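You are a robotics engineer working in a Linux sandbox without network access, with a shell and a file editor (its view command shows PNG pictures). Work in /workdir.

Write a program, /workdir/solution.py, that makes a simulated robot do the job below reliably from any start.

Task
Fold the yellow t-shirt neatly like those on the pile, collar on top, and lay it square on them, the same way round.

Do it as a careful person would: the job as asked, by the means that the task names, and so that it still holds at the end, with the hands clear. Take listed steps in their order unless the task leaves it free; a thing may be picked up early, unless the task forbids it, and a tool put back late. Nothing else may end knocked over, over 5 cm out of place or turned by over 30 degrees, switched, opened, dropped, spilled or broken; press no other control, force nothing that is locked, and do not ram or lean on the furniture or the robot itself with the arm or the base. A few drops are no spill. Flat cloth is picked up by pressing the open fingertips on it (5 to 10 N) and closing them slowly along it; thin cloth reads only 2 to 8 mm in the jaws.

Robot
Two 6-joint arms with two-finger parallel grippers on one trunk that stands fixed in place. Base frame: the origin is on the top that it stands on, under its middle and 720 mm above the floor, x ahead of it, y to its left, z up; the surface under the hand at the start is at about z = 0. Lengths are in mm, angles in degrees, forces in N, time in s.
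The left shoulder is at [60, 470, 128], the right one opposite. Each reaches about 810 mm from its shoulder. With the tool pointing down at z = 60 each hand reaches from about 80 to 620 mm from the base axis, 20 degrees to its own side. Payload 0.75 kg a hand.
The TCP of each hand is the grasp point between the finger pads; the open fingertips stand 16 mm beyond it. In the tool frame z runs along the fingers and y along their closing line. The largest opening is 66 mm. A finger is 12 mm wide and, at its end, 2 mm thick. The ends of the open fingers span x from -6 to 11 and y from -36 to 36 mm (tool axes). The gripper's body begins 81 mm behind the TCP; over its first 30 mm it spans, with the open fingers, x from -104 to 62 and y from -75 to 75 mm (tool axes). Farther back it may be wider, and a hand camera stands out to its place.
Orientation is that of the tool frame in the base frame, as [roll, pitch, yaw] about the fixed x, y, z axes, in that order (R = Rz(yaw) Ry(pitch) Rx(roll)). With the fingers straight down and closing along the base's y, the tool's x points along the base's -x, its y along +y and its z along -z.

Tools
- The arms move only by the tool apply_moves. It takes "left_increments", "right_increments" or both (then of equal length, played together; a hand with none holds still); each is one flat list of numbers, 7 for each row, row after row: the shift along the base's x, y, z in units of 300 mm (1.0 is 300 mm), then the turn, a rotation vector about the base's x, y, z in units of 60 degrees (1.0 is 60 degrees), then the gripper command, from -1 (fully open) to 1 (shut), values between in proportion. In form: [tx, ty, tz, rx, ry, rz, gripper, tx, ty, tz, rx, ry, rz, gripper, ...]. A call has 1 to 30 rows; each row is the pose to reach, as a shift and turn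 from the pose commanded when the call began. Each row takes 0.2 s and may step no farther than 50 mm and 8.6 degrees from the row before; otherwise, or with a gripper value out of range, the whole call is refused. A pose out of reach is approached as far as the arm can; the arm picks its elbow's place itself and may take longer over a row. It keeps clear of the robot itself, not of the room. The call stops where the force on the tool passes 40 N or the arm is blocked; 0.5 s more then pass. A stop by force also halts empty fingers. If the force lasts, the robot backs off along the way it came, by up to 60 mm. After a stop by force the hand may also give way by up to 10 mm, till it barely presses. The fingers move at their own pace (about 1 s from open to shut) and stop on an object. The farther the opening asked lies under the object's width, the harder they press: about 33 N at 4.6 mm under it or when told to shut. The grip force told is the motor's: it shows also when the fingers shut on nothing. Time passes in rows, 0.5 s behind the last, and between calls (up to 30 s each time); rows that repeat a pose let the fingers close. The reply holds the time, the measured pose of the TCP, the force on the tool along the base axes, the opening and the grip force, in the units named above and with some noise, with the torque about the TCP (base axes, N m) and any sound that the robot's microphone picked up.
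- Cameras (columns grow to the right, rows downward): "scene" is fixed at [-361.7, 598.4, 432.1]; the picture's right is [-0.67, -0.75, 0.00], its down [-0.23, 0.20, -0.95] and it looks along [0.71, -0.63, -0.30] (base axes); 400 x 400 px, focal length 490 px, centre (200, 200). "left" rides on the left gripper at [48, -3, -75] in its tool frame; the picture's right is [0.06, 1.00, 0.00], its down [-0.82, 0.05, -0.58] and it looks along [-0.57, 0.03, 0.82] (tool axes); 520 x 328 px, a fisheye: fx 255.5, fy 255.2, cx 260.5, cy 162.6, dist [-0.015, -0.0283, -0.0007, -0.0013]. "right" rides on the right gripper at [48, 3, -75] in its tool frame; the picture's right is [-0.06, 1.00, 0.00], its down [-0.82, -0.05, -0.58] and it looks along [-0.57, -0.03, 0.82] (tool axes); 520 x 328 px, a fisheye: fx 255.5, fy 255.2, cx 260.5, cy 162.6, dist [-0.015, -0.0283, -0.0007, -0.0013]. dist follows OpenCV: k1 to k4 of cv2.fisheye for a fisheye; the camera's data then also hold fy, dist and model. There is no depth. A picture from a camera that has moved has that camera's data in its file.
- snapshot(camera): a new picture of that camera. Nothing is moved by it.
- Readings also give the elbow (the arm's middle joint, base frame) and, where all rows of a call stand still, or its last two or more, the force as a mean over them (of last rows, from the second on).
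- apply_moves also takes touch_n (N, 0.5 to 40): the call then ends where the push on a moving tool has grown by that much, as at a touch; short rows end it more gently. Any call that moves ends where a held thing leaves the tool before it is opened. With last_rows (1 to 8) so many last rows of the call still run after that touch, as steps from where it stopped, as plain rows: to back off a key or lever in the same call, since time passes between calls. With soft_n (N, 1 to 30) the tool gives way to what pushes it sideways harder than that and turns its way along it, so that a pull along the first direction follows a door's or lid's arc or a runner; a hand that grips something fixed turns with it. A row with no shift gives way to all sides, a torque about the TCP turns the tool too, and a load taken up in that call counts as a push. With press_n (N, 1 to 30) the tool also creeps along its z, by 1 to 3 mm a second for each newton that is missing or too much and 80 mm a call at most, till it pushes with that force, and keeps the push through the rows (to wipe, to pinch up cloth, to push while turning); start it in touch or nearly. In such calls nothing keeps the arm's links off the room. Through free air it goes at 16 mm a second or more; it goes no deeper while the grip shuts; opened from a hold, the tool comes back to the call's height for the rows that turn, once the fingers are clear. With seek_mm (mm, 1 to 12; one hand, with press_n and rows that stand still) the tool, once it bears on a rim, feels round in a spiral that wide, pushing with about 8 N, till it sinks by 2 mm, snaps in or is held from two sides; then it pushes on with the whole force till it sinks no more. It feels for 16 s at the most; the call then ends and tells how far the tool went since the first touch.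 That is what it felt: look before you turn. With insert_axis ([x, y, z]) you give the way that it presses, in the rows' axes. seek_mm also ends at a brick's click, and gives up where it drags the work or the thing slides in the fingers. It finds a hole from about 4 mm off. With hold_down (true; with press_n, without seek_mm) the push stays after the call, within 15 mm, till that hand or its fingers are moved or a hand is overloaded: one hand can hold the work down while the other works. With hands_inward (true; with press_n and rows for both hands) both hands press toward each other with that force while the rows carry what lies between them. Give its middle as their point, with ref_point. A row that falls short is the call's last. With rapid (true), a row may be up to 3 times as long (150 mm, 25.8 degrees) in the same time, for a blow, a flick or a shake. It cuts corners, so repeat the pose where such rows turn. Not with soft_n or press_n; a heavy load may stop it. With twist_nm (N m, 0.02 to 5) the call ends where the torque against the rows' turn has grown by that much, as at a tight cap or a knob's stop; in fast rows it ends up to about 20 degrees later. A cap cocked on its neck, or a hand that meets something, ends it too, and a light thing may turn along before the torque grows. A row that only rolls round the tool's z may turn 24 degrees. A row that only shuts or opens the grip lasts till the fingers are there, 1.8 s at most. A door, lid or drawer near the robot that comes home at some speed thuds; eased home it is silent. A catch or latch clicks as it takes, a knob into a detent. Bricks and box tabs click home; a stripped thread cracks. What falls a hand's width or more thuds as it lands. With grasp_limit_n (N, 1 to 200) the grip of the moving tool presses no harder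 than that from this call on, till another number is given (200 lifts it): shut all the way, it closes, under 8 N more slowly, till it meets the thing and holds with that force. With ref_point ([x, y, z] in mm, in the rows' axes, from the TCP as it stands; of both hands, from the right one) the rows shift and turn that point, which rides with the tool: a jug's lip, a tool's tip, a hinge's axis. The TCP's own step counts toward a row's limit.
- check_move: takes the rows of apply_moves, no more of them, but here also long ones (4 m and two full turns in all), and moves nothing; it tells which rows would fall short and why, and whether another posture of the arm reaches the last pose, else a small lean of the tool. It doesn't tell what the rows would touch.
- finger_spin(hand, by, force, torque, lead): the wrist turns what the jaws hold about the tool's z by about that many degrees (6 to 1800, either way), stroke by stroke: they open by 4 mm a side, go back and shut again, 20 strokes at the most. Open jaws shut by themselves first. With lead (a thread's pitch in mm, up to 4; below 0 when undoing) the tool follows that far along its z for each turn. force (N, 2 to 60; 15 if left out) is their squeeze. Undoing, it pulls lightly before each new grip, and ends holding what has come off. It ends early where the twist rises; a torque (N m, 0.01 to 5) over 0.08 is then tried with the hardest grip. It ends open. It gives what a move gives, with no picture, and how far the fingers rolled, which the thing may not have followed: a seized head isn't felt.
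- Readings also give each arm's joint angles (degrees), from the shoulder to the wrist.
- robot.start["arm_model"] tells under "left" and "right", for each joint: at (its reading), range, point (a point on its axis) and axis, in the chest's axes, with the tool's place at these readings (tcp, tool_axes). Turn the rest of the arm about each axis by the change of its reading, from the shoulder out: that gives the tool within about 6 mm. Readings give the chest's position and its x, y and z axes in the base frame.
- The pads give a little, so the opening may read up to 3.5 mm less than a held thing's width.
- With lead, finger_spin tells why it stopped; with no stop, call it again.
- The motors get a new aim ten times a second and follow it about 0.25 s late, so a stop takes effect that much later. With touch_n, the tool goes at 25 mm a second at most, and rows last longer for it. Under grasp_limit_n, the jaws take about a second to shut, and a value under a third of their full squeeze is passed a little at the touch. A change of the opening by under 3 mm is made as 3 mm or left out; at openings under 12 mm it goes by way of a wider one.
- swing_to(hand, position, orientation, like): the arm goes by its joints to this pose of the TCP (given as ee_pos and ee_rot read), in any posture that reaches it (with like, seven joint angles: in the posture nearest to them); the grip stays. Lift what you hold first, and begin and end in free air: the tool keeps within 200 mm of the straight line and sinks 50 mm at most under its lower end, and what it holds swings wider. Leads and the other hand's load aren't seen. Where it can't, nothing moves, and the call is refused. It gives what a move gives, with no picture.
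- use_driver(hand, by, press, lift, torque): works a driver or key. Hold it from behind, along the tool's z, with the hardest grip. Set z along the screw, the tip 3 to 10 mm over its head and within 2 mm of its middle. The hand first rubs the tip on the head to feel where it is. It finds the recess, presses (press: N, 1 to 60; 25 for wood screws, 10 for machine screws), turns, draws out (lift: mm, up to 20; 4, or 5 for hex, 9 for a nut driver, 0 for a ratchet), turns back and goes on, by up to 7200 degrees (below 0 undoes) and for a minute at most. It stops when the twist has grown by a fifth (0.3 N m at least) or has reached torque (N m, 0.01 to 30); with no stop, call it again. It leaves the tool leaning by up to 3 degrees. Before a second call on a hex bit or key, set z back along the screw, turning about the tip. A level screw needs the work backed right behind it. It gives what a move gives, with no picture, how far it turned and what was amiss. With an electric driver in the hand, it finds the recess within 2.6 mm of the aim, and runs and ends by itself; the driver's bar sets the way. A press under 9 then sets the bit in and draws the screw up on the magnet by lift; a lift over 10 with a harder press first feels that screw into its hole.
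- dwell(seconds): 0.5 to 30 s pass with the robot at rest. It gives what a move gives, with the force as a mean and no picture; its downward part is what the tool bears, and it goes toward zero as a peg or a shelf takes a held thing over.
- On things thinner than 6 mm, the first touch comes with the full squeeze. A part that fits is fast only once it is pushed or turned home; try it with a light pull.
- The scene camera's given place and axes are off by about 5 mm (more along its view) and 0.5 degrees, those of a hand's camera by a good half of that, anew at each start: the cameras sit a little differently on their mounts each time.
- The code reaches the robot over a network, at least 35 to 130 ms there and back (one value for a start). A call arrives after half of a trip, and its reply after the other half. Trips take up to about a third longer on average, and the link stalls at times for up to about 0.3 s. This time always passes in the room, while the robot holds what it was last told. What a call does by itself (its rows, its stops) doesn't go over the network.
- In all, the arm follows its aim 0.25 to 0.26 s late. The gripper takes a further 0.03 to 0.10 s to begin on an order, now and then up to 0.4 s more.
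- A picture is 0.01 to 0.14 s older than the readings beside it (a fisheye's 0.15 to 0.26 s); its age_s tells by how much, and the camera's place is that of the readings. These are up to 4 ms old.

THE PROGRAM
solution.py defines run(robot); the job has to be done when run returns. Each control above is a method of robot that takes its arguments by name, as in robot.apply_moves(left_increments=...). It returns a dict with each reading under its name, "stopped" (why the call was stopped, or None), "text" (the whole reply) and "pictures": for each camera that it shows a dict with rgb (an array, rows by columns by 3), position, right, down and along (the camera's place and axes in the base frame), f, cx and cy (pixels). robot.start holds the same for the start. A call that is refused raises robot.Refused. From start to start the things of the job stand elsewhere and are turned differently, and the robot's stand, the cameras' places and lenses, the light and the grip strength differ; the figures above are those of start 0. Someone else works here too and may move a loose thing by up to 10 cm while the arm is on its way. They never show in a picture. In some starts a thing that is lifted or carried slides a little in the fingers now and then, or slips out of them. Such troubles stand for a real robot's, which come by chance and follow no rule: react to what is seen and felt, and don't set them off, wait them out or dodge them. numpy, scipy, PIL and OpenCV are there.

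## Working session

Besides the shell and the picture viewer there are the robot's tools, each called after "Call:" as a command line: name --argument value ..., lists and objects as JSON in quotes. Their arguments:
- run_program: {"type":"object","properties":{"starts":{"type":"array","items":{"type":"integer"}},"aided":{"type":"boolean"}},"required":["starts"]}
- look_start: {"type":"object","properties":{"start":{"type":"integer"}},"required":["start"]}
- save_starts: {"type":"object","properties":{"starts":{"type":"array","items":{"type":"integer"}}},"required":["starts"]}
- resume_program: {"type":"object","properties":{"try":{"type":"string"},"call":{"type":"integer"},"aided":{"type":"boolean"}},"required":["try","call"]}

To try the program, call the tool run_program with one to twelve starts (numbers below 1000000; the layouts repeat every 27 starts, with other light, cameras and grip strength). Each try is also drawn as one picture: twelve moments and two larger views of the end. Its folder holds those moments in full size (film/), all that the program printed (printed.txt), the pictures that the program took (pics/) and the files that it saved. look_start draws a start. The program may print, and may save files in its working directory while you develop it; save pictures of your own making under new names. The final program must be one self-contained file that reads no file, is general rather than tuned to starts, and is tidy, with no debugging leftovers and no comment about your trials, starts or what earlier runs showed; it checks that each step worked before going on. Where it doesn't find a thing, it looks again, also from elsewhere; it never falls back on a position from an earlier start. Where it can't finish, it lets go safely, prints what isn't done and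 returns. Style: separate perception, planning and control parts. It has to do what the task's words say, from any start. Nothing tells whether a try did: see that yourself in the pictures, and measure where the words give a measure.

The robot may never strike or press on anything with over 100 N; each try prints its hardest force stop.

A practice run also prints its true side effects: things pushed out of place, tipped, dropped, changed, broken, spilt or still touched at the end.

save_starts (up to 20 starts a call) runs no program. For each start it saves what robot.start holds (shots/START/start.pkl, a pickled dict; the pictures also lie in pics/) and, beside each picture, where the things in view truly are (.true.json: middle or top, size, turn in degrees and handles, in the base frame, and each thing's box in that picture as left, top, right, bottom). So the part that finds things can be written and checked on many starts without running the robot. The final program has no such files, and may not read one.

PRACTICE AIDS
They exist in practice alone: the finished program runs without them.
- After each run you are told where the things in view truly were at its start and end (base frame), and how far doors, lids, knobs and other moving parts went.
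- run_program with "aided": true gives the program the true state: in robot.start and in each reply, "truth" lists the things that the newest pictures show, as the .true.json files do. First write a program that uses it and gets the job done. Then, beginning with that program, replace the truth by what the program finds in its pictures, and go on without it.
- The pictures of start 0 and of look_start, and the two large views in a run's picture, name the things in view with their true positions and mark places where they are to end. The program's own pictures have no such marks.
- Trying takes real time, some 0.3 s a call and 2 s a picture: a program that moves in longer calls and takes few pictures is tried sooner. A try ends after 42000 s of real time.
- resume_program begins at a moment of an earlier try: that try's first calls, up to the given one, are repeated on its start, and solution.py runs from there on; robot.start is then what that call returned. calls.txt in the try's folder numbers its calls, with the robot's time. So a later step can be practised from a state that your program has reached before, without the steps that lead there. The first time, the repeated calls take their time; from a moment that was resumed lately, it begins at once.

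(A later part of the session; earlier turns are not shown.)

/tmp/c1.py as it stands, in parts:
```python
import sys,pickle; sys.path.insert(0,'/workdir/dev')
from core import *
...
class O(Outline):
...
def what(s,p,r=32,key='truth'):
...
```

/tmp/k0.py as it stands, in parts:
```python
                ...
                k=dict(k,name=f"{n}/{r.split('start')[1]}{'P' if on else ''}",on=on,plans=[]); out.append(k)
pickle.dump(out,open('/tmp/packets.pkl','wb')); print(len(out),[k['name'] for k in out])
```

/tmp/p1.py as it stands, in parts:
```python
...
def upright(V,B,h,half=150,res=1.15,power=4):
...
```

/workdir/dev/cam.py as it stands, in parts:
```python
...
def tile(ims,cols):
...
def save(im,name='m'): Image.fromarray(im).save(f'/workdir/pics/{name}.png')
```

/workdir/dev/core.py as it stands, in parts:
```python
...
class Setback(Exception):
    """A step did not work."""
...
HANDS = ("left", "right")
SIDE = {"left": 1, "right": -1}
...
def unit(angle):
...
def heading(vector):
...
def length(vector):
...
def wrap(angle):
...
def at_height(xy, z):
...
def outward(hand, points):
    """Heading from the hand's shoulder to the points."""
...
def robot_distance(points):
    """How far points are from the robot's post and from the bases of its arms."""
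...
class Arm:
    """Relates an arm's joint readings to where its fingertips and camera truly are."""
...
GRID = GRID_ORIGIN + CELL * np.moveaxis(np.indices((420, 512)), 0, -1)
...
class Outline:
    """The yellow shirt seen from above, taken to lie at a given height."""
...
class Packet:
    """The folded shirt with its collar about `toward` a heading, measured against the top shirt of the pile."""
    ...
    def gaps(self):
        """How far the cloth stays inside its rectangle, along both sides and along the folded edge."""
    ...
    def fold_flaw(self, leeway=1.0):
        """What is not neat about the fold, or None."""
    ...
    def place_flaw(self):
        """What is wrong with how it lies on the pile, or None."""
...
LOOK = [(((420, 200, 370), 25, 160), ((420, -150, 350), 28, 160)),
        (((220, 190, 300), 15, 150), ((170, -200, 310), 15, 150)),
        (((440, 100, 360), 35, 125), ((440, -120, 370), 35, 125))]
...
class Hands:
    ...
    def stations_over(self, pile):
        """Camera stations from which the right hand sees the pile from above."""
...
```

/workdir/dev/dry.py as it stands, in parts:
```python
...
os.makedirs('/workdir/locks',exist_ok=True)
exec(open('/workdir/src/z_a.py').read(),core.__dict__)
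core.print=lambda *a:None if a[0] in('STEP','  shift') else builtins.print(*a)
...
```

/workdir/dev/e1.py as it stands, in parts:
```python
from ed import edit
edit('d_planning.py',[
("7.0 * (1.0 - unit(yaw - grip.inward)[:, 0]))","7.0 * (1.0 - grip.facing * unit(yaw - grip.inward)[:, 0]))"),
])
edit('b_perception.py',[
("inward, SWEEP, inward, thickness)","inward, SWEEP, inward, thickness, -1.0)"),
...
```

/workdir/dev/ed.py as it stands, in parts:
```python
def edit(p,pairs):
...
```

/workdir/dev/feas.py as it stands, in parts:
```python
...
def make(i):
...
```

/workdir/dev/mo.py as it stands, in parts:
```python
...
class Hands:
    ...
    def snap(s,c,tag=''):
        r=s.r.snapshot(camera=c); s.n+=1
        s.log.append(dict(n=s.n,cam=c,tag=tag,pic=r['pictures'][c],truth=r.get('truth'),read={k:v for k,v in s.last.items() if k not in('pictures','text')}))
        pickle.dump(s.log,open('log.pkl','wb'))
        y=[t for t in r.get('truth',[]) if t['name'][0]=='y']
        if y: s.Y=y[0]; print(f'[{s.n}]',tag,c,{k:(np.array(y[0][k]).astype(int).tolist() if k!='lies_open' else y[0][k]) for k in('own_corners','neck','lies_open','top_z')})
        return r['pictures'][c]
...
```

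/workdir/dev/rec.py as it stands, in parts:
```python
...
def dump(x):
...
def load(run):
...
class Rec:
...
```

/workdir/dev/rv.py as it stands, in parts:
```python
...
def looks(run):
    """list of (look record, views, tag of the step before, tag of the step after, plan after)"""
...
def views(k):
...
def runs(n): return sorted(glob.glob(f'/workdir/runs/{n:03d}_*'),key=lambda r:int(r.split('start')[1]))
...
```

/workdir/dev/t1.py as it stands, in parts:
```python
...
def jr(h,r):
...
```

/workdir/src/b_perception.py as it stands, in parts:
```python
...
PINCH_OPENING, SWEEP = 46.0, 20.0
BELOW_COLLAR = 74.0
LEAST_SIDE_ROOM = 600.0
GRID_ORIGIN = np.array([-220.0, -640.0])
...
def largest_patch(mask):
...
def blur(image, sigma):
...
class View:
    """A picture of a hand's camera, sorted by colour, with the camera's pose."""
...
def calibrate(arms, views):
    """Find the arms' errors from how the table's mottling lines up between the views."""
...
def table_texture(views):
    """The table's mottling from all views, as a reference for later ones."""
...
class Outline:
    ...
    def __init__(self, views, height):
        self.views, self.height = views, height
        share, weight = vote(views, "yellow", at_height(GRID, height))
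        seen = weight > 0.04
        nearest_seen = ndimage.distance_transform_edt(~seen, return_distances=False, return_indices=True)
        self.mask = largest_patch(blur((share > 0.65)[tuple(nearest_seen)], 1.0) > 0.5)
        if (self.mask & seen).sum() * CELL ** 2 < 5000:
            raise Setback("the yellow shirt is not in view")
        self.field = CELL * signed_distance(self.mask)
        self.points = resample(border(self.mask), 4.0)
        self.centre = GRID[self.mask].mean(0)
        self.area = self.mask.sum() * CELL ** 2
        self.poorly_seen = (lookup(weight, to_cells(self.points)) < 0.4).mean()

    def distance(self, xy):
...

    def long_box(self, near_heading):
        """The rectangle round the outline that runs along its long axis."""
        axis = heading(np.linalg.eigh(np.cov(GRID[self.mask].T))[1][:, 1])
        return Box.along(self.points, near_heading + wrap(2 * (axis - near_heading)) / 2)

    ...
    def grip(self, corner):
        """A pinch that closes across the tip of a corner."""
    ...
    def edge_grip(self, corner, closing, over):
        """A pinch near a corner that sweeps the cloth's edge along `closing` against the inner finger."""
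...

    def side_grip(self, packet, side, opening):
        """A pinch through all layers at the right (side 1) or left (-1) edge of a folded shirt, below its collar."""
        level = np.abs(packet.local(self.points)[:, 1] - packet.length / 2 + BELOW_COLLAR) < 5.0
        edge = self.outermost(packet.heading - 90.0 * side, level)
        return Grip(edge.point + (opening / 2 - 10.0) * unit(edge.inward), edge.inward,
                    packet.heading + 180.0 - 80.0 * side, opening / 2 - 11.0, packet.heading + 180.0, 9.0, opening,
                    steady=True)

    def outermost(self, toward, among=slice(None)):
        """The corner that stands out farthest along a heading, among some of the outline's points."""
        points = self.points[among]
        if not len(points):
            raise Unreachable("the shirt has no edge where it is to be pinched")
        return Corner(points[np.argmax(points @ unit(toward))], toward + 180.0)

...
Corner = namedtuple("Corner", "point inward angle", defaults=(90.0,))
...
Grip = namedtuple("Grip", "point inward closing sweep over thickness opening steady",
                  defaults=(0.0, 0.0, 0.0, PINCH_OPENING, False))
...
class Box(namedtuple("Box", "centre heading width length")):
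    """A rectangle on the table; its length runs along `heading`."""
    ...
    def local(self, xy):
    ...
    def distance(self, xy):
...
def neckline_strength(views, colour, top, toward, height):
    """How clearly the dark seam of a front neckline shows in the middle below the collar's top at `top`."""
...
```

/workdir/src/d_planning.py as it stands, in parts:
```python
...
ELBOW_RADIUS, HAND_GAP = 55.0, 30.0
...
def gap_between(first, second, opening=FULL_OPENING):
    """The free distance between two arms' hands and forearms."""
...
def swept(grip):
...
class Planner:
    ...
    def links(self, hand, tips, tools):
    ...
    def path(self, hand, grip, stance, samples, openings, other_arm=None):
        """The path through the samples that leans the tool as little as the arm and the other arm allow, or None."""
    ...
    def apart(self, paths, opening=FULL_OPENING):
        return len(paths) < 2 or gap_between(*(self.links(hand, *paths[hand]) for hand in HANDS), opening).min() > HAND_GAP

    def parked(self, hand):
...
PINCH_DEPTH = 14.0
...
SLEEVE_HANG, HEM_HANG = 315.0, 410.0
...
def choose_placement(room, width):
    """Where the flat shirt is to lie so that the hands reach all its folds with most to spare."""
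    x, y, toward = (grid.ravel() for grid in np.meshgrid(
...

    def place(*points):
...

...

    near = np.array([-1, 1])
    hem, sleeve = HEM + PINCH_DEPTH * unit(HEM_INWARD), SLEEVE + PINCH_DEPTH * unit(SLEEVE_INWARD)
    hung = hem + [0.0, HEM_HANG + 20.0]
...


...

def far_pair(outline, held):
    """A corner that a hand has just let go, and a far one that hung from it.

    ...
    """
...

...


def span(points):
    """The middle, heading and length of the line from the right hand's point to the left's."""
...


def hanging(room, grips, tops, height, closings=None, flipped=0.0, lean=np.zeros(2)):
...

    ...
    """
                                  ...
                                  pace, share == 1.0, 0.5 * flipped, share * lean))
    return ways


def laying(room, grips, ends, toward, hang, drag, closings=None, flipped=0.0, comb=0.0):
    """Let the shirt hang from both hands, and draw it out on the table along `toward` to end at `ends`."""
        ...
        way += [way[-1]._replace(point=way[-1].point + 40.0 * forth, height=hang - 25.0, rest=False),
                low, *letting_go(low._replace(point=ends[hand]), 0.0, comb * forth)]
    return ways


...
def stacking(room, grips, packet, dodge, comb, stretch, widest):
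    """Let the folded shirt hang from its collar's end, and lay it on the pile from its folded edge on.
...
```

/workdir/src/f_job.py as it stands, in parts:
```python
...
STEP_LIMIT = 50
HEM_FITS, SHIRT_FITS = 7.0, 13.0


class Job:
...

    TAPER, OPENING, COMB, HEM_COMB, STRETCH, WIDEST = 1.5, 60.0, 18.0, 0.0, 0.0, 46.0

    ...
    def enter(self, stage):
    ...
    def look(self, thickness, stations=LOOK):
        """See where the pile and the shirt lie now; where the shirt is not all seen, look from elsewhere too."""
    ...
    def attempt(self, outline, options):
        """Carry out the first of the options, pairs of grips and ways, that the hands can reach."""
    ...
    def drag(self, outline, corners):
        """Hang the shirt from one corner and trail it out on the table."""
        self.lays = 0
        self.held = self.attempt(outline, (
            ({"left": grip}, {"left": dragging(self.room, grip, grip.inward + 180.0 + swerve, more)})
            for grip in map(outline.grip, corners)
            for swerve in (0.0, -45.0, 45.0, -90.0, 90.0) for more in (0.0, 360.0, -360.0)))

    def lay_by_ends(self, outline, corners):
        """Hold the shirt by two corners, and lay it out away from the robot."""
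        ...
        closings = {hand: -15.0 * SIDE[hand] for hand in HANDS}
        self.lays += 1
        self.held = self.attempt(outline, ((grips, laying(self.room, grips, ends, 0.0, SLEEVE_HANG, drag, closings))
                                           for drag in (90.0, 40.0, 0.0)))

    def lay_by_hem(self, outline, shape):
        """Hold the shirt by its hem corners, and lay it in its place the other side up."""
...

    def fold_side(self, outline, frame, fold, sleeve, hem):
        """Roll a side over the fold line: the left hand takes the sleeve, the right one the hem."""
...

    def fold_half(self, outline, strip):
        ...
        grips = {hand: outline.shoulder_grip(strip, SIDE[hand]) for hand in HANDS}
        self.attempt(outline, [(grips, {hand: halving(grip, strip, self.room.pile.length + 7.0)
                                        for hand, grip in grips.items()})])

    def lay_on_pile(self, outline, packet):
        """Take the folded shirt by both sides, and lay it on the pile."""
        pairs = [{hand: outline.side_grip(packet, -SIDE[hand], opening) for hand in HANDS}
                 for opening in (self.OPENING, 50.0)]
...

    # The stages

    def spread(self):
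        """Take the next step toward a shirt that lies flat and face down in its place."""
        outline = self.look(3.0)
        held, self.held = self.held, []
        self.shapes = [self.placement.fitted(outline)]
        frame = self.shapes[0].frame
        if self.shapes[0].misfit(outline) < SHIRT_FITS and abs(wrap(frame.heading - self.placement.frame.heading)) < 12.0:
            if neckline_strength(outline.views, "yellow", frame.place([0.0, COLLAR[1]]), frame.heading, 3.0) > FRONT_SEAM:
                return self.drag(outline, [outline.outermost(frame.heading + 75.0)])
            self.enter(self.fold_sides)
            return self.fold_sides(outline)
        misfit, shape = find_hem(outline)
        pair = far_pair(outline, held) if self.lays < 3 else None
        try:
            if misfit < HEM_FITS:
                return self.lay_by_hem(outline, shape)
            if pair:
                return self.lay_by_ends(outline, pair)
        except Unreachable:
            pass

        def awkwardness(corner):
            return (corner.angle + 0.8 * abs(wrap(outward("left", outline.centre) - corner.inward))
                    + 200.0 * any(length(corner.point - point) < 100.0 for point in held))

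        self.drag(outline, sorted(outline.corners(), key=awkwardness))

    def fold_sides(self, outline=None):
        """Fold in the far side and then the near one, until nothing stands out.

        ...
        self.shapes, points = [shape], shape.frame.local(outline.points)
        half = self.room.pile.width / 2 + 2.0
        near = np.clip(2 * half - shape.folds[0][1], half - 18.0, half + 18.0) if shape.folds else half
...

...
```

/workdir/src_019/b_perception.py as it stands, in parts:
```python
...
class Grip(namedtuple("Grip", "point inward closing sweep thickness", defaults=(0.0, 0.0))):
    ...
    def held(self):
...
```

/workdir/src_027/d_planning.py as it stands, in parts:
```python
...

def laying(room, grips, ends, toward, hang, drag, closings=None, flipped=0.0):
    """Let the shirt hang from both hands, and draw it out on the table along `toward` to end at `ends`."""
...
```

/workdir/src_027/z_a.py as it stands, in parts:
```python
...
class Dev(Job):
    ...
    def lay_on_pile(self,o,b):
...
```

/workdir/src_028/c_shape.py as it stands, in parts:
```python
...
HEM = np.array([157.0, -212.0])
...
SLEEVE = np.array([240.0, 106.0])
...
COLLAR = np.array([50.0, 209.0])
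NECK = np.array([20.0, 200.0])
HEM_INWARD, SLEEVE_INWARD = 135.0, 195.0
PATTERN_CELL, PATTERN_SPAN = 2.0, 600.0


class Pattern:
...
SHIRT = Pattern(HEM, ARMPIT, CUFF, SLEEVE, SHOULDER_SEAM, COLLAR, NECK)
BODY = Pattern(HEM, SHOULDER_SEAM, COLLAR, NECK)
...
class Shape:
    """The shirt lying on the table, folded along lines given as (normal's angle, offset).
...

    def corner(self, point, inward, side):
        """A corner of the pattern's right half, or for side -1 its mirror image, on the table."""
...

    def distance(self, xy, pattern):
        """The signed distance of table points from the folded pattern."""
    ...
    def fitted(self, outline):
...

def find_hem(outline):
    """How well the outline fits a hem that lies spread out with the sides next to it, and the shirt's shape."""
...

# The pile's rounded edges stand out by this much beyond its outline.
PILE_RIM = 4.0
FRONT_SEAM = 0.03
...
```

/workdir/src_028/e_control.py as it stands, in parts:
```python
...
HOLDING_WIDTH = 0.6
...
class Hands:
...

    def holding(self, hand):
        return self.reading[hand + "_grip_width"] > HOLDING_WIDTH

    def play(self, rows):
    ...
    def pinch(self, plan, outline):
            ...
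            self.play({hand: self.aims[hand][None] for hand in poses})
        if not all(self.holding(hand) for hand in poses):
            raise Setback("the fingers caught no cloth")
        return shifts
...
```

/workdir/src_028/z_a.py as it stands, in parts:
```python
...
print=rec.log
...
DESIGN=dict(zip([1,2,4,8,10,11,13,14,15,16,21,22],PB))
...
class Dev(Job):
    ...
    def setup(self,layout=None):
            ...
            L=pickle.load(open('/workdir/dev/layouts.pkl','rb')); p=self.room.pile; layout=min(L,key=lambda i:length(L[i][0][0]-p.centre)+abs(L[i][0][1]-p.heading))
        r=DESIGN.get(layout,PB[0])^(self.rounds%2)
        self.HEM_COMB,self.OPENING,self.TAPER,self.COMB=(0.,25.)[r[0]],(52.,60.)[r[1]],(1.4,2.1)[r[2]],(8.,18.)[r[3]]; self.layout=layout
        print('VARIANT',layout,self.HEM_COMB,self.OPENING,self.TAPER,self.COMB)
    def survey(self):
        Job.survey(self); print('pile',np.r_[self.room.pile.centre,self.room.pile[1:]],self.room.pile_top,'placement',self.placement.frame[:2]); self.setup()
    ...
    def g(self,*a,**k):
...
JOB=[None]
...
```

```bash
cd /workdir; cat > /tmp/e31.py <<'E'
import sys; sys.path.insert(0,'/workdir/dev')
from ed import edit
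edit('b_perception.py',[
('BELOW_COLLAR = 74.0\n',''),
(('    def side_grip(','    def outermost('),'''    def side_grip(self, packet, side, below):
        """A pinch through all layers at the right (side 1) or left (-1) edge of a folded shirt, `below` its collar."""
        level = np.abs(packet.local(self.points)[:, 1] - packet.length / 2 + below) < 5.0
        edge = self.outermost(packet.heading - 90.0 * side, level)
        return Grip(edge.point + 20.0 * unit(edge.inward), edge.inward, packet.heading + 180.0 - 80.0 * side,
                    SWEEP - 1.0, packet.heading + 180.0, thickness=9.0, opening=60.0, steady=True)

'''),
('''    def long_box(self''','''    def corners_near(self, points):
        """The corner nearest to each of the points that has one close by."""
        nearest = [(min(self.corners(), key=lambda corner: length(corner.point - point)), point) for point in points]
        return [corner for corner, point in nearest if length(corner.point - point) < 70.0]

    def long_box(self'''),
])
edit('c_shape.py',[
('''HEM_INWARD, SLEEVE_INWARD = 135.0, 195.0
''',''),
(('    def corner(self, point','    def distance(self, xy, pattern)'),''),
(('def find_hem(outline):','# The pile\'s rounded'),'''# A hem's heading to the collar, its right (1) and left (-1) corners, and how much of it lies in wrinkles.
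Hem = namedtuple("Hem", "axis corners slack")


def spread_hem(outline):
    """The hem if it lies spread out with the sides next to it; else None."""
    edges = BODY.points[(BODY.points[:, 1] < -60.0) & (length(np.abs(BODY.points) - np.abs(HEM)) > 40.0)]

    def errors(pose):
        return outline.distance(Shape(pose[:2], pose[2]).place(edges))

    best, least = None, HEM_FITS
    for corner, side in itertools.product(outline.corners(), (1, -1)):
        toward = corner.inward - 45.0 * side
        centre = Shape(corner.point, toward).place(-HEM * [side, 1])
        if outline.distance(Shape(centre, toward).place([0.0, -100.0])) < -60.0:
            pose = least_squares(errors, np.r_[centre, toward], loss="soft_l1", f_scale=3.0).x
            shape = Shape(pose[:2], pose[2])
            stray = np.maximum(shape.distance(outline.points, SHIRT) - 25.0, 0.0)
            misfit = np.sqrt(np.mean(errors(pose) ** 2) + np.mean(stray ** 2))
            if misfit < least:
                best, least = Hem(pose[2], {end: shape.place(HEM * [end, 1]) for end in (1, -1)}, 0.0), misfit
    return best


def trailing_hem(outline, held):
    """The hem if it trails straight from the corner that the second of two hands has let go; else None."""
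    for anchor, corner in itertools.product(outline.corners_near(held[1:]), outline.corners()):
        chord = corner.point - anchor.point
        edge = outline.distance(np.linspace(anchor.point, corner.point, 17)[2:-2])
        if (235.0 < length(chord) < 2 * HEM[0] and corner.angle < 108.0 and -20.0 < edge.min() and edge.max() < 10.0
                and length(corner.point - held).min() > 150.0):
            side = int(np.sign((outline.centre - anchor.point) @ unit(heading(chord) + 90.0)))
            return Hem(heading(chord) + 90.0 * side, {side: corner.point, -side: anchor.point},
                       HEM[0] - length(chord) / 2)
    return None


def far_pair(outline, held):
    """A corner that a hand has let go, and a far one that hung from it; else None. Blunt corners are mere folds.

    Hung from one hand, the other sleeve trails on the outer side; hung from two, it is the sharpest corner below.
    """
    def promise(pair):
        anchor, corner = pair
        return length(corner.point - anchor.point) + (0.6 * corner.point[0] if len(held) == 1 else -4.0 * corner.angle)

    pairs = [(anchor, corner) for anchor, corner in itertools.product(outline.corners_near(held), outline.corners())
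             if length(corner.point - anchor.point) > (370.0 if len(held) == 1 else 300.0)
             and corner.angle < 121.0 and length(corner.point - held).min() > 150.0]
    return max(pairs, key=promise, default=None)


'''),
('PATTERN_CELL, PATTERN_SPAN = 2.0, 600.0\n','PATTERN_CELL, PATTERN_SPAN = 2.0, 600.0\nHEM_FITS, SHIRT_FITS = 5.5, 13.0\n'),
])
edit('d_planning.py',[
(('def far_pair(','def span('),''),
('hem, sleeve = HEM + PINCH_DEPTH * unit(HEM_INWARD), SLEEVE + PINCH_DEPTH * unit(SLEEVE_INWARD)','hem, sleeve = HEM + PINCH_DEPTH * unit(135.0), SLEEVE + PINCH_DEPTH * unit(195.0)'),
('closings=None, flipped=0.0, comb=0.0):','closings=None, flipped=0.0):'),
('0.0, comb * forth)]\n    return ways','0.0)]\n    return ways'),
('''        return len(paths) < 2 or gap_between(*(self.links(hand, *paths[hand]) for hand in HANDS), opening).min() > HAND_GAP
''','''        links = [self.links(hand, *path) for hand, path in paths.items()]
        return len(links) < 2 or gap_between(*links, opening).min() > HAND_GAP
'''),
])
edit('e_control.py',[
('''    def holding(self, hand):
        return self.reading[hand + "_grip_width"] > HOLDING_WIDTH
''','''    def holding(self, hand, thickness=0.0):
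        return self.reading[hand + "_grip_width"] > max(HOLDING_WIDTH, 0.6 * thickness)
'''),
('''        if not all(self.holding(hand) for hand in poses):
            raise Setback("the fingers caught no cloth")''','''        if not all(self.holding(hand, grip.thickness) for hand, grip in grips.items()):
            raise Setback("the fingers caught too little cloth")'''),
])
edit('f_job.py',[
('HEM_FITS, SHIRT_FITS = 7.0, 13.0\n',''),
('TAPER, OPENING, COMB, HEM_COMB, STRETCH, WIDEST = 1.5, 60.0, 18.0, 0.0, 0.0, 46.0','TAPER, COMB, STRETCH, WIDEST, BELOW, LONGER = 1.5, 18.0, 0.0, 46.0, 74.0, 12.0'),
('''        self.lays = 0
        self.held = self.attempt(outline, (
''','''        self.held = self.attempt(outline, (
'''),
('''for more in (0.0, 360.0, -360.0)))
''','''for more in (0.0, 360.0, -360.0)))
        self.lays = 0
'''),
('''        self.lays += 1
''',''),
(('    def lay_by_hem(','    def fold_side('),'''    def lay_by_hem(self, outline, hem):
        """Hold the shirt by its hem corners and lay it in its place; the other side up, unless it lies there already."""
        frame, turning = self.placement.frame, bool(self.held)
        sides = {hand: -SIDE[hand] if turning else SIDE[hand] for hand in HANDS}
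        grips = {hand: outline.edge_grip(Corner(hem.corners[side], hem.axis + side * 45.0), hem.axis + side * 45.0,
                                         hem.axis) for hand, side in sides.items()}
        gap = length(swept(grips["left"]) - swept(grips["right"])) + hem.slack + 2.0
        ends = {hand: frame.place([SIDE[hand] * gap / 2, HEM[1] + 25.0]) for hand in HANDS}
        self.attempt(outline, ((grips, laying(self.room, grips, ends, frame.heading + 180.0, HEM_HANG - 10.0, drag,
                                              flipped=float(turning))) for drag in (70.0, 45.0, 20.0, -10.0)))
        self.held = []

'''),
('self.room.pile.length + 7.0','self.room.pile.length + self.LONGER'),
(('        pairs = [{hand: outline.side_grip','    # The stages'),'''        grips = {hand: outline.side_grip(packet, -SIDE[hand], self.BELOW + 10.0 * len(self.misses)) for hand in HANDS}
        self.attempt(outline, ((grips, stacking(self.room, grips, packet, dodge, comb, self.STRETCH, self.WIDEST))
                               for dodge in (0.0, 15.0, 30.0) for comb in (self.COMB, 0.0)))

'''),
(('    def spread(self):','    def fold_sides('),'''    def spread(self):
        """Take the next step toward a shirt that lies flat and face down in its place."""
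        outline = self.look(3.0)
        shape = self.placement.fitted(outline)
        frame = shape.frame
        if shape.misfit(outline) > SHIRT_FITS or abs(wrap(frame.heading - self.placement.frame.heading)) > 12.0:
            hem = self.lays < 6 and (spread_hem(outline) or trailing_hem(outline, self.held))
            pair = self.lays < 3 and far_pair(outline, self.held)
        elif neckline_strength(outline.views, "yellow", frame.place([0.0, COLLAR[1]]), frame.heading, 3.0) > FRONT_SEAM:
            # Face up: drawn out by its far side, the shirt comes to lie so that it can be turned over.
            hem, pair = None, [outline.outermost(frame.heading - turn) for turn in (75.0, 135.0)]
            self.lays = 0
        else:
            self.shapes, self.held = [shape], []
            self.enter(self.fold_sides)
            return self.fold_sides(outline)
        self.lays += 1
        for lay, corners in [(self.lay_by_hem, hem), (self.lay_by_ends, pair)]:
            if corners:
                with contextlib.suppress(Unreachable):
                    return lay(outline, corners)

        def awkwardness(corner):
            return (corner.angle + 0.8 * abs(wrap(outward("left", outline.centre) - corner.inward))
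                    + 200.0 * any(length(corner.point - point) < 100.0 for point in self.held))

        return self.drag(outline, sorted(outline.corners(), key=awkwardness))

'''),
('half = self.room.pile.width / 2 + 2.0','half = self.room.pile.width / 2'),
])
E
python3 /tmp/e31.py; python3 dev/build.py; cat > /tmp/c5.py <<'E'
import sys; sys.path.insert(0,'/tmp')
from c1 import *
from feas import make,show
from collections import Counter
from multiprocessing import Pool
def one(s):
    o=O(s['points']); held=s['held'] if s['tag']!='lay_by_hem' else []
    job=make(0); job.room.pile=Box(*s['pile']); job.room.pile_top=s['top']; job.room.walls=s['walls']; job.placement=choose_placement(job.room,180.); job.held=held
    for h in HANDS: job.hands.arms[h].errors=s['errors'][h]
    sh=job.placement.fitted(o)
    if sh.misfit(o)<13 and abs(wrap(sh.frame.heading-job.placement.frame.heading))<12: return s['tag'],'flat',s['name'],''
    a=spread_hem(o); hem=a or trailing_hem(o,held); p=far_pair(o,held); d=''
    if hem:
        w=[what(s,hem.corners[k],45)[0] for k in(-1,1)]; kind=('H ' if a else 'T ')+''.join(w)
        try: job.lay_by_hem(o,hem); d=job.out[-1]; return s['tag'],kind,s['name'],d
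        except Unreachable: d=kind+' UNREACHABLE '
    if p:
        try: job.lay_by_ends(o,p); return s['tag'],d+'E '+''.join(what(s,c.point)[0] for c in p),s['name'],''
        except Unreachable: d+='E UNREACHABLE '
    return s['tag'],d+'D',s['name'],''
if __name__=='__main__':
    with Pool(2) as P: R=P.map(one,[s for s in S if int(s['name'][:2])>=int(sys.argv[1])],4)
    for k,n in sorted(Counter(r[:2] for r in R).items()): print(k,n,[r[2] for r in R if r[:2]==k][:6])
    for r in R:
        if r[1][0]=='T' or r[1]=='H 10' or (r[0]=='lay_by_hem' and r[3]): print(r[1:])
E
time python3 /tmp/c5.py 24
```

```text
('drag', 'D') 7 ['28/29#13', '28/29#14', '28/38#1', '28/41#8', '28/42#8', '28/42#9']
('drag', 'E -0') 1 ['28/29#15']
('drag', 'E -2') 1 ['28/42#11']
('drag', 'E 02') 1 ['28/42#17']
('drag', 'E 1-') 1 ['28/42#12']
('drag', 'E 13') 1 ['28/28#16']
('drag', 'E 2-') 1 ['28/41#17']
('drag', 'E 20') 2 ['24/18#4', '28/42#10']
('drag', 'E 23') 2 ['28/37#14', '28/38#2']
('drag', 'E 3-') 23 ['24/7#1', '24/8#1', '24/13#1', '24/16#1', '24/18#1', '24/19#1']
('drag', 'E 31') 7 ['24/11#1', '25/0#1', '26/13#1', '28/29#1', '28/37#1', '28/37#10']
('drag', 'E 32') 32 ['24/5#1', '24/9#1', '24/12#1', '24/14#1', '24/20#1', '25/1#1']
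('drag', 'E n-') 4 ['28/31#8', '28/38#12', '28/41#13', '28/49#12']
('drag', 'E n0') 3 ['28/28#12', '28/37#5', '28/49#16']
('drag', 'E n1') 9 ['28/28#8', '28/35#7', '28/35#15', '28/38#16', '28/40#8', '28/41#9']
('lay_by_ends', 'E -0') 3 ['28/29#17', '28/42#13', '28/42#15']
('lay_by_ends', 'E -1') 1 ['28/42#14']
('lay_by_ends', 'E -2') 1 ['28/38#14']
('lay_by_ends', 'E -3') 2 ['28/29#16', '28/31#9']
('lay_by_ends', 'E -n') 1 ['28/38#15']
('lay_by_ends', 'E 03') 1 ['28/41#14']
('lay_by_ends', 'E 0n') 1 ['28/41#15']
('lay_by_ends', 'E 23') 5 ['24/18#5', '28/37#7', '28/41#12', '28/42#18', '28/49#11']
('lay_by_ends', 'E 30') 3 ['26/13#2', '28/29#2', '28/37#3']
('lay_by_ends', 'E 31') 1 ['28/37#11']
('lay_by_ends', 'E 32') 8 ['24/11#2', '28/29#6', '28/31#10', '28/35#9', '28/37#2', '28/40#10']
('lay_by_ends', 'E n-') 1 ['28/38#13']
('lay_by_ends', 'E n0') 1 ['28/49#13']
('lay_by_ends', 'H 0-') 2 ['24/14#2', '26/2#2']
('lay_by_ends', 'H 01') 61 ['24/5#2', '24/7#2', '24/8#2', '24/9#2', '24/11#3', '24/12#2']
('lay_by_ends', 'H 10') 6 ['24/18#6', '28/37#4', '28/37#8', '28/37#13', '28/37#15', '28/38#3']
('lay_by_ends', 'T 01') 9 ['28/28#9', '28/35#8', '28/35#16', '28/37#12', '28/40#9', '28/41#10']
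('lay_by_ends', 'T 10') 12 ['26/13#3', '28/28#10', '28/28#11', '28/28#13', '28/28#14', '28/28#15']
('lay_by_hem', 'D') 1 ['28/29#4']
('lay_by_hem', 'H -0') 1 ['28/29#3']
('lay_by_hem', 'flat') 67 ['24/5#3', '24/7#3', '24/8#3', '24/9#3', '24/11#4', '24/12#3']
('H 10', '24/18#6', ' l sk  0 lean  0/15/35 r sk -0 lean  0/90/ 0')
('T 10', '26/13#3', ' l sk  0 lean 28/15/35 r sk-30 lean 21/90/ 0')
('T 01', '28/28#9', ' l sk  0 lean 14/15/35 r sk-10 lean 21/85/ 0')
('T 10', '28/28#10', ' l sk  0 lean  0/12/35 r sk  0 lean 21/90/ 0')
('T 10', '28/28#11', ' l sk  0 lean  0/13/35 r sk  0 lean 21/90/ 0')
('T 10', '28/28#13', ' l sk  0 lean  0/12/35 r sk  0 lean 21/90/ 0')
('T 10', '28/28#14', ' l sk  0 lean  0/13/35 r sk  0 lean 21/90/ 0')
('T 10', '28/28#15', ' l sk  0 lean  0/13/35 r sk  0 lean 28/90/ 0')
('H -0', '28/29#3', ' l sk 60 lean 42/15/35 r sk  0 lean  0/85/ 0')
('T 01', '28/35#8', ' l sk  0 lean  7/15/35 r sk-10 lean 14/90/ 0')
('T 01', '28/35#16', ' l sk  0 lean 14/15/35 r sk-10 lean 14/90/ 0')
('H 10', '28/37#4', ' l sk  0 lean 28/15/35 r sk-30 lean 28/90/ 0')
('T 10', '28/37#6', ' l sk  0 lean 14/15/35 r sk-10 lean 21/85/ 0')
('H 10', '28/37#8', ' l sk  0 lean  0/15/35 r sk  0 lean  0/90/ 0')
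('T 01', '28/37#12', ' l sk  0 lean  0/15/35 r sk  0 lean 14/90/ 0')
('H 10', '28/37#13', ' l sk  0 lean 21/15/35 r sk-30 lean 28/90/ 0')
('H 10', '28/37#15', ' l sk  0 lean  0/15/35 r sk  0 lean  0/90/ 0')
('H 10', '28/38#3', ' l sk  0 lean  0/15/35 r sk  0 lean  0/90/ 0')
('T 01', '28/40#9', ' l sk  0 lean  0/15/35 r sk  0 lean 21/90/ 0')
('T 01', '28/41#10', ' l sk  0 lean  0/30/45 r sk  0 lean  0/85/ 0')
('T 10', '28/41#11', ' l sk  0 lean  0/25/45 r sk  0 lean  0/95/ 0')
('T 10', '28/41#16', ' l sk  0 lean  0/25/45 r sk  0 lean 21/85/ 0')
('T 01', '28/43#9', ' l sk  0 lean  0/15/35 r sk  0 lean 21/90/ 0')
('T 01', '28/48#9', ' l sk  0 lean  0/20/40 r sk  0 lean 21/85/ 0')
('T 01', '28/49#9', ' l sk  0 lean  0/15/35 r sk  0 lean 14/90/ 0')
('T 10', '28/49#10', ' l sk  0 lean  7/15/35 r sk-10 lean 21/90/ 0')
('T 10', '28/49#14', ' l sk  0 lean  0/15/35 r sk  0 lean 14/90/ 0')
('T 10', '28/49#15', ' l sk  0 lean  0/15/35 r sk  0 lean 14/90/ 0')
real	1m36.239s
user	2m58.639s
sys	0m9.662s
```

```bash
cd /workdir; python3 /tmp/k0.py 28 | cut -c1-300; cat > /tmp/k7.py <<'E'
import sys,pickle,time; sys.path.insert(0,'/workdir/dev'); sys.path.insert(0,'/tmp')
from rv import *
from p1 import upright
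K=pickle.load(open('/tmp/packets.pkl','rb')); ims=[]
for k in K:
    if not k['on']: continue
    V=views(k); p=Box(*k['pile']); o=Outline(V,k['top']+14.); P=Packet(o,p.heading,p); b=P.box; g=P.gaps(); m=P.model
    off=np.abs(m.local(b.corners())-m.local(m.corners())).max()
    print(k['name'].ljust(7),len(V),f'{b.width:.0f}x{b.length:.0f} h{wrap(b.heading-p.heading):3.0f} c{m.local(b.centre).round()} off{off:.0f} f{o.area/b.width/b.length:.3f} g{np.median(g,0).max():.0f}/{g.max():.0f} s{100*P.seam:.1f}',P.fold_flaw(),P.place_flaw())
    im,px=upright(V,p,k['top']+14.,half=160,res=1.05); cv2.polylines(im,[np.array([px(l) for l in p.local(o.points)])],True,(255,0,0)); cv2.putText(im,k['name'],(2,12),0,.42,(255,255,255)); 
    G=GRID[np.abs(robot_distance(at_height(GRID,50.))-1.5)<1.4]
    for l in p.local(G): cv2.circle(im,px(l),1,(0,255,255))
    ims.append(im)
save(tile(ims,5),'a')
E
python3 /tmp/k7.py
```

```text
29 ['28/28', '28/28P', '28/29', '28/29P', '28/31', '28/31P', '28/31', '28/31P', '28/35', '28/35', '28/38', '28/38P', '28/40', '28/40P', '28/40', '28/40P', '28/41', '28/41P', '28/42', '28/42P', '28/43', '28/43P', '28/43', '28/43P', '28/48', '28/48P', '28/48', '28/48P', '28/49']
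28/28P  10 203x230 h -8 c[4. 7.] off26 f0.862 g6/18 s3.9 the folded shirt is not square the shirt does not lie square on the pile
28/29P  10 194x215 h  1 c[-13.   2.] off17 f0.889 g3/16 s5.8 None None
28/31P  18 206x219 h  8 c[3. 3.] off27 f0.884 g2/11 s4.6 None the shirt does not lie square on the pile
28/31P  10 190x215 h  4 c[-8.  4.] off17 f0.868 g3/22 s19.4 the folded shirt is not square None
28/38P  10 184x216 h  0 c[-3.  5.] off12 f0.874 g7/15 s3.4 the folded shirt is not square None
28/40P  10 213x226 h  1 c[1. 9.] off16 f0.892 g3/15 s5.4 the folded shirt measures 213 by 226 mm None
28/40P  10 192x226 h  6 c[-3.  5.] off17 f0.893 g5/17 s6.1 None None
28/41P  18 228x207 h-14 c[-29.  19.] off70 f0.708 g15/52 s5.6 the folded shirt measures 228 by 207 mm the shirt does not lie square on the pile
28/42P  10 195x229 h  1 c[-6.  5.] off12 f0.893 g2/12 s3.4 None None
28/43P  10 185x210 h -3 c[-3.  4.] off18 f0.900 g2/12 s2.9 the collar does not show in the middle on top None
28/43P  10 185x220 h  3 c[-6.  4.] off14 f0.879 g5/15 s20.6 None None
28/48P  18 258x261 h-30 c[  1. -10.] off85 f0.706 g26/80 s0.8 the folded shirt measures 258 by 261 mm the shirt does not lie square on the pile
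28/48P  18 248x219 h -3 c[17.  2.] off53 f0.750 g41/47 s-0.0 the folded shirt measures 248 by 219 mm the shirt does not lie square on the pile
```

View /workdir/pics/a.png

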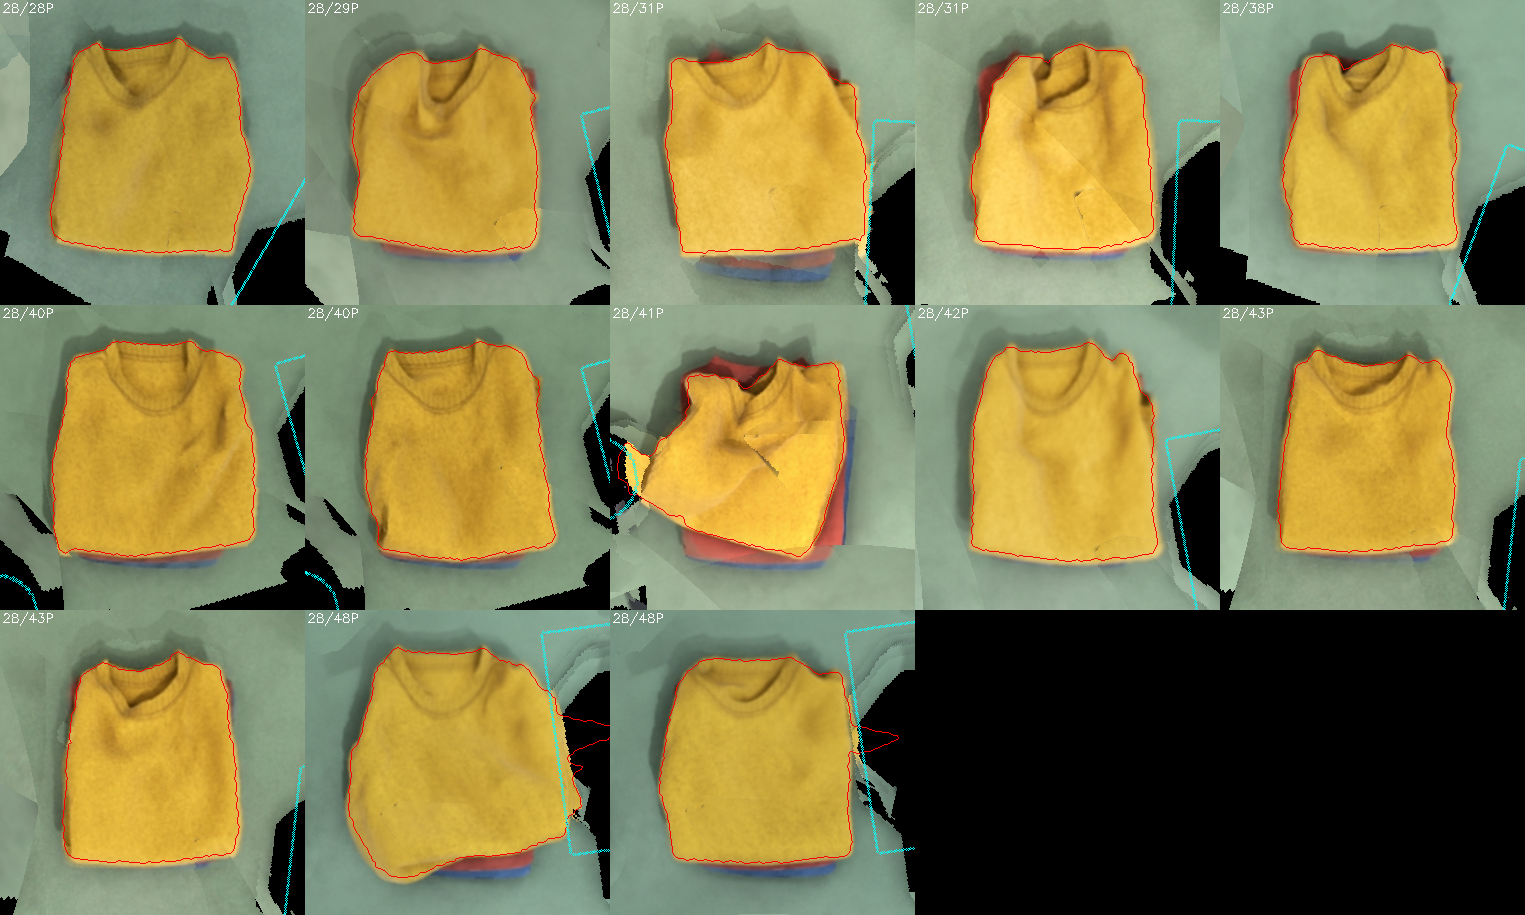

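```bash
cd /workdir; cat > /tmp/e32.py <<'E'
import sys; sys.path.insert(0,'/workdir/dev')
from ed import edit
edit('b_perception.py',[
('''        self.mask = largest_patch(blur((share > 0.65)[tuple(nearest_seen)], 1.0) > 0.5)
''','''        cloth = (share > 0.65)[tuple(nearest_seen)] & (seen | (robot_distance(at_height(GRID, height)) > 0.0))
        self.mask = largest_patch(blur(cloth, 1.0) > 0.5)
'''),
])
E
python3 /tmp/e32.py; python3 dev/build.py; python3 /tmp/k7.py | tail -2
cat > dev/prep.py <<'E'
"""prep.py RUN START LOOK: state for resuming after that look"""
import sys,pickle; sys.path.insert(0,'/workdir/dev')
from rv import *
run=f'/workdir/runs/{int(sys.argv[1]):03d}_start{sys.argv[2]}'; K=looks(run); k=K[int(sys.argv[3])]
snaps=[]
for e in rec.load(run):
    if e['kind']=='call':
        if e['name']=='snapshot': snaps.append((e['args']['camera'],e['reply']['pictures'][e['args']['camera']],read))
        else: read=e['reply']
    if len(snaps)==20: break
arms={h:Arm(h) for h in HANDS}; V=[View(arms[c],p,jr(c,r)) for c,p,r in snaps]; calibrate(arms,V)
fingers={h:np.all([~v.open for v in V if v.arm.hand==h],0) for h in HANDS}
pickle.dump(dict(k=dict(k,plans=[],snaps=[(c,p,jr(c,r)) for c,p,r in k['snaps']]),reference=table_texture(V),fingers=fingers),open(f'/workdir/dev/resume_{sys.argv[2]}.pkl','wb')); print('call',k['n'],k['before'])
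E
python3 dev/prep.py 28 43 6; python3 dev/prep.py 28 41 6; python3 dev/prep.py 28 38 10
cat > src/z_r.py <<'E'

import sys,os; sys.path.insert(0,'/workdir/dev')
exec(open('/workdir/src/z_a.py').read())
def run(robot):
    R=rec.Rec(robot); cfg=eval(open('/workdir/dev/cfg.txt').read()); S=pickle.load(open(f"/workdir/dev/resume_{cfg.pop('start')}.pkl",'rb')); k=S['k']
    job=Dev(R); JOB[0]=job; job.force=False; vars(job).update(cfg); print('CFG',cfg)
    for h in HANDS: job.hands.arms[h].errors=k['errors'][h]
    job.reference,job.hands.fingers=S['reference'],S['fingers']; job.room.walls,job.room.pile,job.room.pile_top=k['walls'],Box(*k['pile']),k['top']
    job.placement=choose_placement(job.room,job.room.pile.width); job.shapes=[Shape(*k['shape'][0][:2],k['shape'][1])]
    V=[View(job.hands.arms[c],p,q) for c,p,q in k['snaps']]
    for v,p in zip(V,k['play']): v.play=p
    try:
        job.hands.anchor(); o=Outline(V,14.); P=Packet(o,job.shapes[0].frame.heading+180.,job.room.pile)
        job.lay_on_pile(o,P.box)
        o=job.look(14.,LOOK+job.hands.stations_over(job.room.pile)); P=Packet(o,job.room.pile.heading,job.room.pile); P.fold_flaw(); P.place_flaw()
    except Exception: print(traceback.format_exc())
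E
python3 - <<'E'
import re
p='/workdir/src/z_a.py'; s=open(p).read()
a=s.index("        r=DESIGN.get"); b=s.index("    def survey")
s=s[:a]+"        self.layout=layout; print('LAYOUT',layout)\n"+s[b:]
open(p,'w').write(s)
E
echo "dict(start=43,BELOW=70.)" > dev/cfg.txt; python3 dev/build.py r; python3 -c "import solution"; sed -n '230,234p' runs/028_start43/calls.txt
```

```text
28/48P  18 240x238 h 13 c[-5. 12.] off55 f0.800 g9/34 s4.2 the folded shirt measures 240 by 238 mm the shirt does not lie square on the pile
28/48P  18 211x218 h -3 c[-1.  3.] off19 f0.869 g8/15 s3.5 the folded shirt measures 211 by 218 mm None
call 232 fold_half
call 234 fold_half
call 369 fold_half
230 277.4 s apply_moves
231 277.4 s snapshot
232 277.5 s snapshot
233 286.0 s apply_moves
234 286.0 s snapshot
```

Call:
resume_program --try "028_start43" --call 232 --aided true

```text
start 43: the program ran to its end; ended at 316 s after 41 calls; force stops 0; side effects: none; picture: runs/029_start43/film.png
truly, at the start (base frame, mm): yellow t-shirt middle [203.0, 34.0, 22.0], its own corners (two of the hem, then the upper outer ends) [[165.0, -6.0, 3.0], [205.0, 41.0, 2.0], [257.0, -11.0, 1.0], [120.0, 125.0, 2.0]], the middle of its top edge [233.0, 84.0, 2.0], 22% lying open; folded t-shirt middle [161.0, -203.0, 31.0], turned -85.0 degrees; folded t-shirt middle [163.0, -209.0, 10.0], turned -88.0 degrees
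truly, at the end (base frame, mm): yellow t-shirt middle [151.0, -202.0, 57.0], its own corners (two of the hem, then the upper outer ends) [[221.0, -133.0, 46.0], [240.0, -240.0, 49.0], [163.0, -204.0, 54.0], [172.0, -254.0, 66.0]], the middle of its top edge [256.0, -176.0, 43.0], 25% lying open; folded t-shirt middle [161.0, -203.0, 31.0], turned -85.0 degrees; folded t-shirt middle [163.0, -209.0, 10.0], turned -88.0 degrees
truly, parts that move: spice box left lid wing turns from 90 (shut) to 0 (open) degrees: 0 at the start, 0 to 0 on the way, 0 at the end
```

```bash
cd /workdir; cat runs/029_start43/log.txt | cut -c1-170; cat > /tmp/x1.py <<'E'
"""on-pile results of resumed tries: top view, and the hand cameras just before and after letting go"""
import sys,pickle; sys.path.insert(0,'/workdir/dev'); sys.path.insert(0,'/tmp')
from rv import *
from p1 import upright
ims=[]
for a in sys.argv[1:]:
    r=runs(int(a))[0]; k=looks(r)[-1]; p=Box(*k['pile']); t=k['truth']
    im,px=upright(views(k),p,k['top']+16.,half=140,res=280/328); im=im[:328,:328].copy(); cv2.rectangle(im,px([-94,-114]),px([94,114]),(255,255,255)); cv2.putText(im,f"{a} z{t['top_z']:.0f}",(2,12),0,.45,(255,255,255))
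    print(a,'neck',p.local(np.array(t['neck'][:2])).round(),'corners',p.local(np.array(t['corners'])[:,:2]).round().astype(int).tolist(),t['top_z'],t['lies_open'])
    S=[e for e in rec.load(r) if e['kind']=='call' and e['name']=='snapshot']; i=[j for j,e in enumerate(S) if e['args']['camera']=='scene']
    pics=[np.array(e['reply']['pictures'][e['args']['camera']]['rgb'])[:,96:424] for j in i[-2:] for e in S[j+1:j+3]]
    ims+=[im,*pics]
save(tile(ims,5),'a')
E
python3 /tmp/x1.py 29
```

```text
CFG {'BELOW': 70.0}
STEP lay_on_pile call 2 real 7
  shift [-0.1  0.4]
  shift [ 1.6 -2.7]
  [6] t=289.0 real 16 l [464.8  53.6  26.9] F[-0.4  0.1  4.2] w59.8 r [333.5  -5.4  22.3] F[-0.2  1.1  3.1] w59.8 
  [7] t=290.3 real 40 l [447.5  48.1  28.6] F[ 2.1 -1.5  8.9] w9.4 r [352.8   2.7  25.5] F[-1.  -2.6  7.2] w12.0 
  [11] t=291.3 real 28 l [447.   47.9  28.6] F[ 1.4 -1.9  8.7] w7.9 r [353.9   3.2  25.9] F[-1.4 -1.9  5.6] w10.3 
  [15] t=294.9 real 121 l [  77.6 -146.8  206.1] F[ 1.6  6.6 -3.9] w7.4 r [ 106.7 -258.3  209.6] F[1.3 5.  0.5] w9.1 
  [19] t=297.0 real 73 l [ 180.7 -141.    72.7] F[-0.6 -4.9  3.8] w7.4 r [ 210.2 -248.3   73.3] F[-3.6  1.5  2. ] w9.1 
  [23] t=299.9 real 97 l [ 187.1 -121.5  125.4] F[ 0.3 -2.8 -1.8] w46.3 r [ 219.2 -266.3  126.6] F[-0.6 -0.3 -3.5] w45.8 
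  pile unseen
ON PILE [-2.1  2.2  1.5] 187x212 f0.91 g2/10 s4.3 None
PLACE OK
29 neck [-11.  96.] corners [[70, 98], [-64, 112], [-85, -103], [89, -96]] 88.0 0.25
```

View /workdir/pics/a.png

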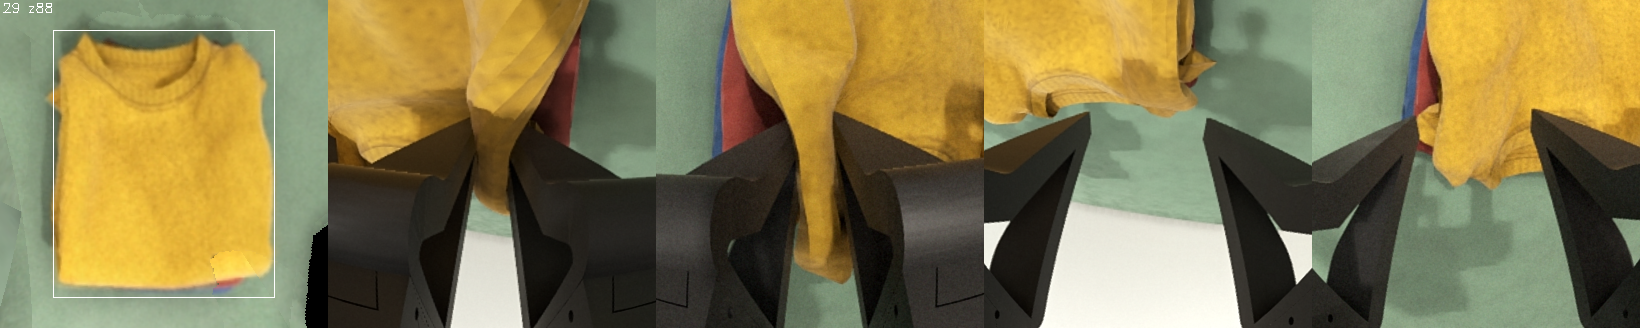

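```bash
cd /workdir; echo "dict(start=43,BELOW=78.,STRETCH=4.)" > dev/cfg.txt
```

```text
(no output)
```

Call:
resume_program --try "028_start43" --call 232 --aided true

```text
start 43: the program ran to its end; ended at 316 s after 41 calls; force stops 0; side effects: none; picture: runs/030_start43/film.png
truly, at the start (base frame, mm): yellow t-shirt middle [203.0, 34.0, 22.0], its own corners (two of the hem, then the upper outer ends) [[165.0, -6.0, 3.0], [205.0, 41.0, 2.0], [257.0, -11.0, 1.0], [120.0, 125.0, 2.0]], the middle of its top edge [233.0, 84.0, 2.0], 22% lying open; folded t-shirt middle [161.0, -203.0, 31.0], turned -85.0 degrees; folded t-shirt middle [163.0, -209.0, 10.0], turned -88.0 degrees
truly, at the end (base frame, mm): yellow t-shirt middle [153.0, -207.0, 58.0], its own corners (two of the hem, then the upper outer ends) [[226.0, -144.0, 46.0], [237.0, -240.0, 53.0], [165.0, -201.0, 53.0], [172.0, -258.0, 66.0]], the middle of its top edge [251.0, -178.0, 43.0], 24% lying open; folded t-shirt middle [161.0, -203.0, 31.0], turned -85.0 degrees; folded t-shirt middle [163.0, -209.0, 10.0], turned -88.0 degrees
truly, parts that move: spice box left lid wing turns from 90 (shut) to 0 (open) degrees: 0 at the start, 0 to 0 on the way, 0 at the end
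```

```bash
cd /workdir; echo "dict(start=43,BELOW=78.,WIDEST=30.,COMB=24.)" > dev/cfg.txt
```

```text
(no output)
```

Call:
resume_program --try "028_start43" --call 232 --aided true

```text
start 43: the program ran to its end; ended at 316 s after 41 calls; force stops 0; side effects: none; picture: runs/031_start43/film.png
truly, at the start (base frame, mm): yellow t-shirt middle [203.0, 34.0, 22.0], its own corners (two of the hem, then the upper outer ends) [[165.0, -6.0, 3.0], [205.0, 41.0, 2.0], [257.0, -11.0, 1.0], [120.0, 125.0, 2.0]], the middle of its top edge [233.0, 84.0, 2.0], 22% lying open; folded t-shirt middle [161.0, -203.0, 31.0], turned -85.0 degrees; folded t-shirt middle [163.0, -209.0, 10.0], turned -88.0 degrees
truly, at the end (base frame, mm): yellow t-shirt middle [152.0, -208.0, 58.0], its own corners (two of the hem, then the upper outer ends) [[221.0, -145.0, 46.0], [239.0, -245.0, 48.0], [162.0, -207.0, 54.0], [174.0, -259.0, 65.0]], the middle of its top edge [253.0, -178.0, 43.0], 25% lying open; folded t-shirt middle [161.0, -203.0, 31.0], turned -85.0 degrees; folded t-shirt middle [163.0, -209.0, 10.0], turned -88.0 degrees
truly, parts that move: spice box left lid wing turns from 90 (shut) to 0 (open) degrees: 0 at the start, 0 to 0 on the way, 0 at the end
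```

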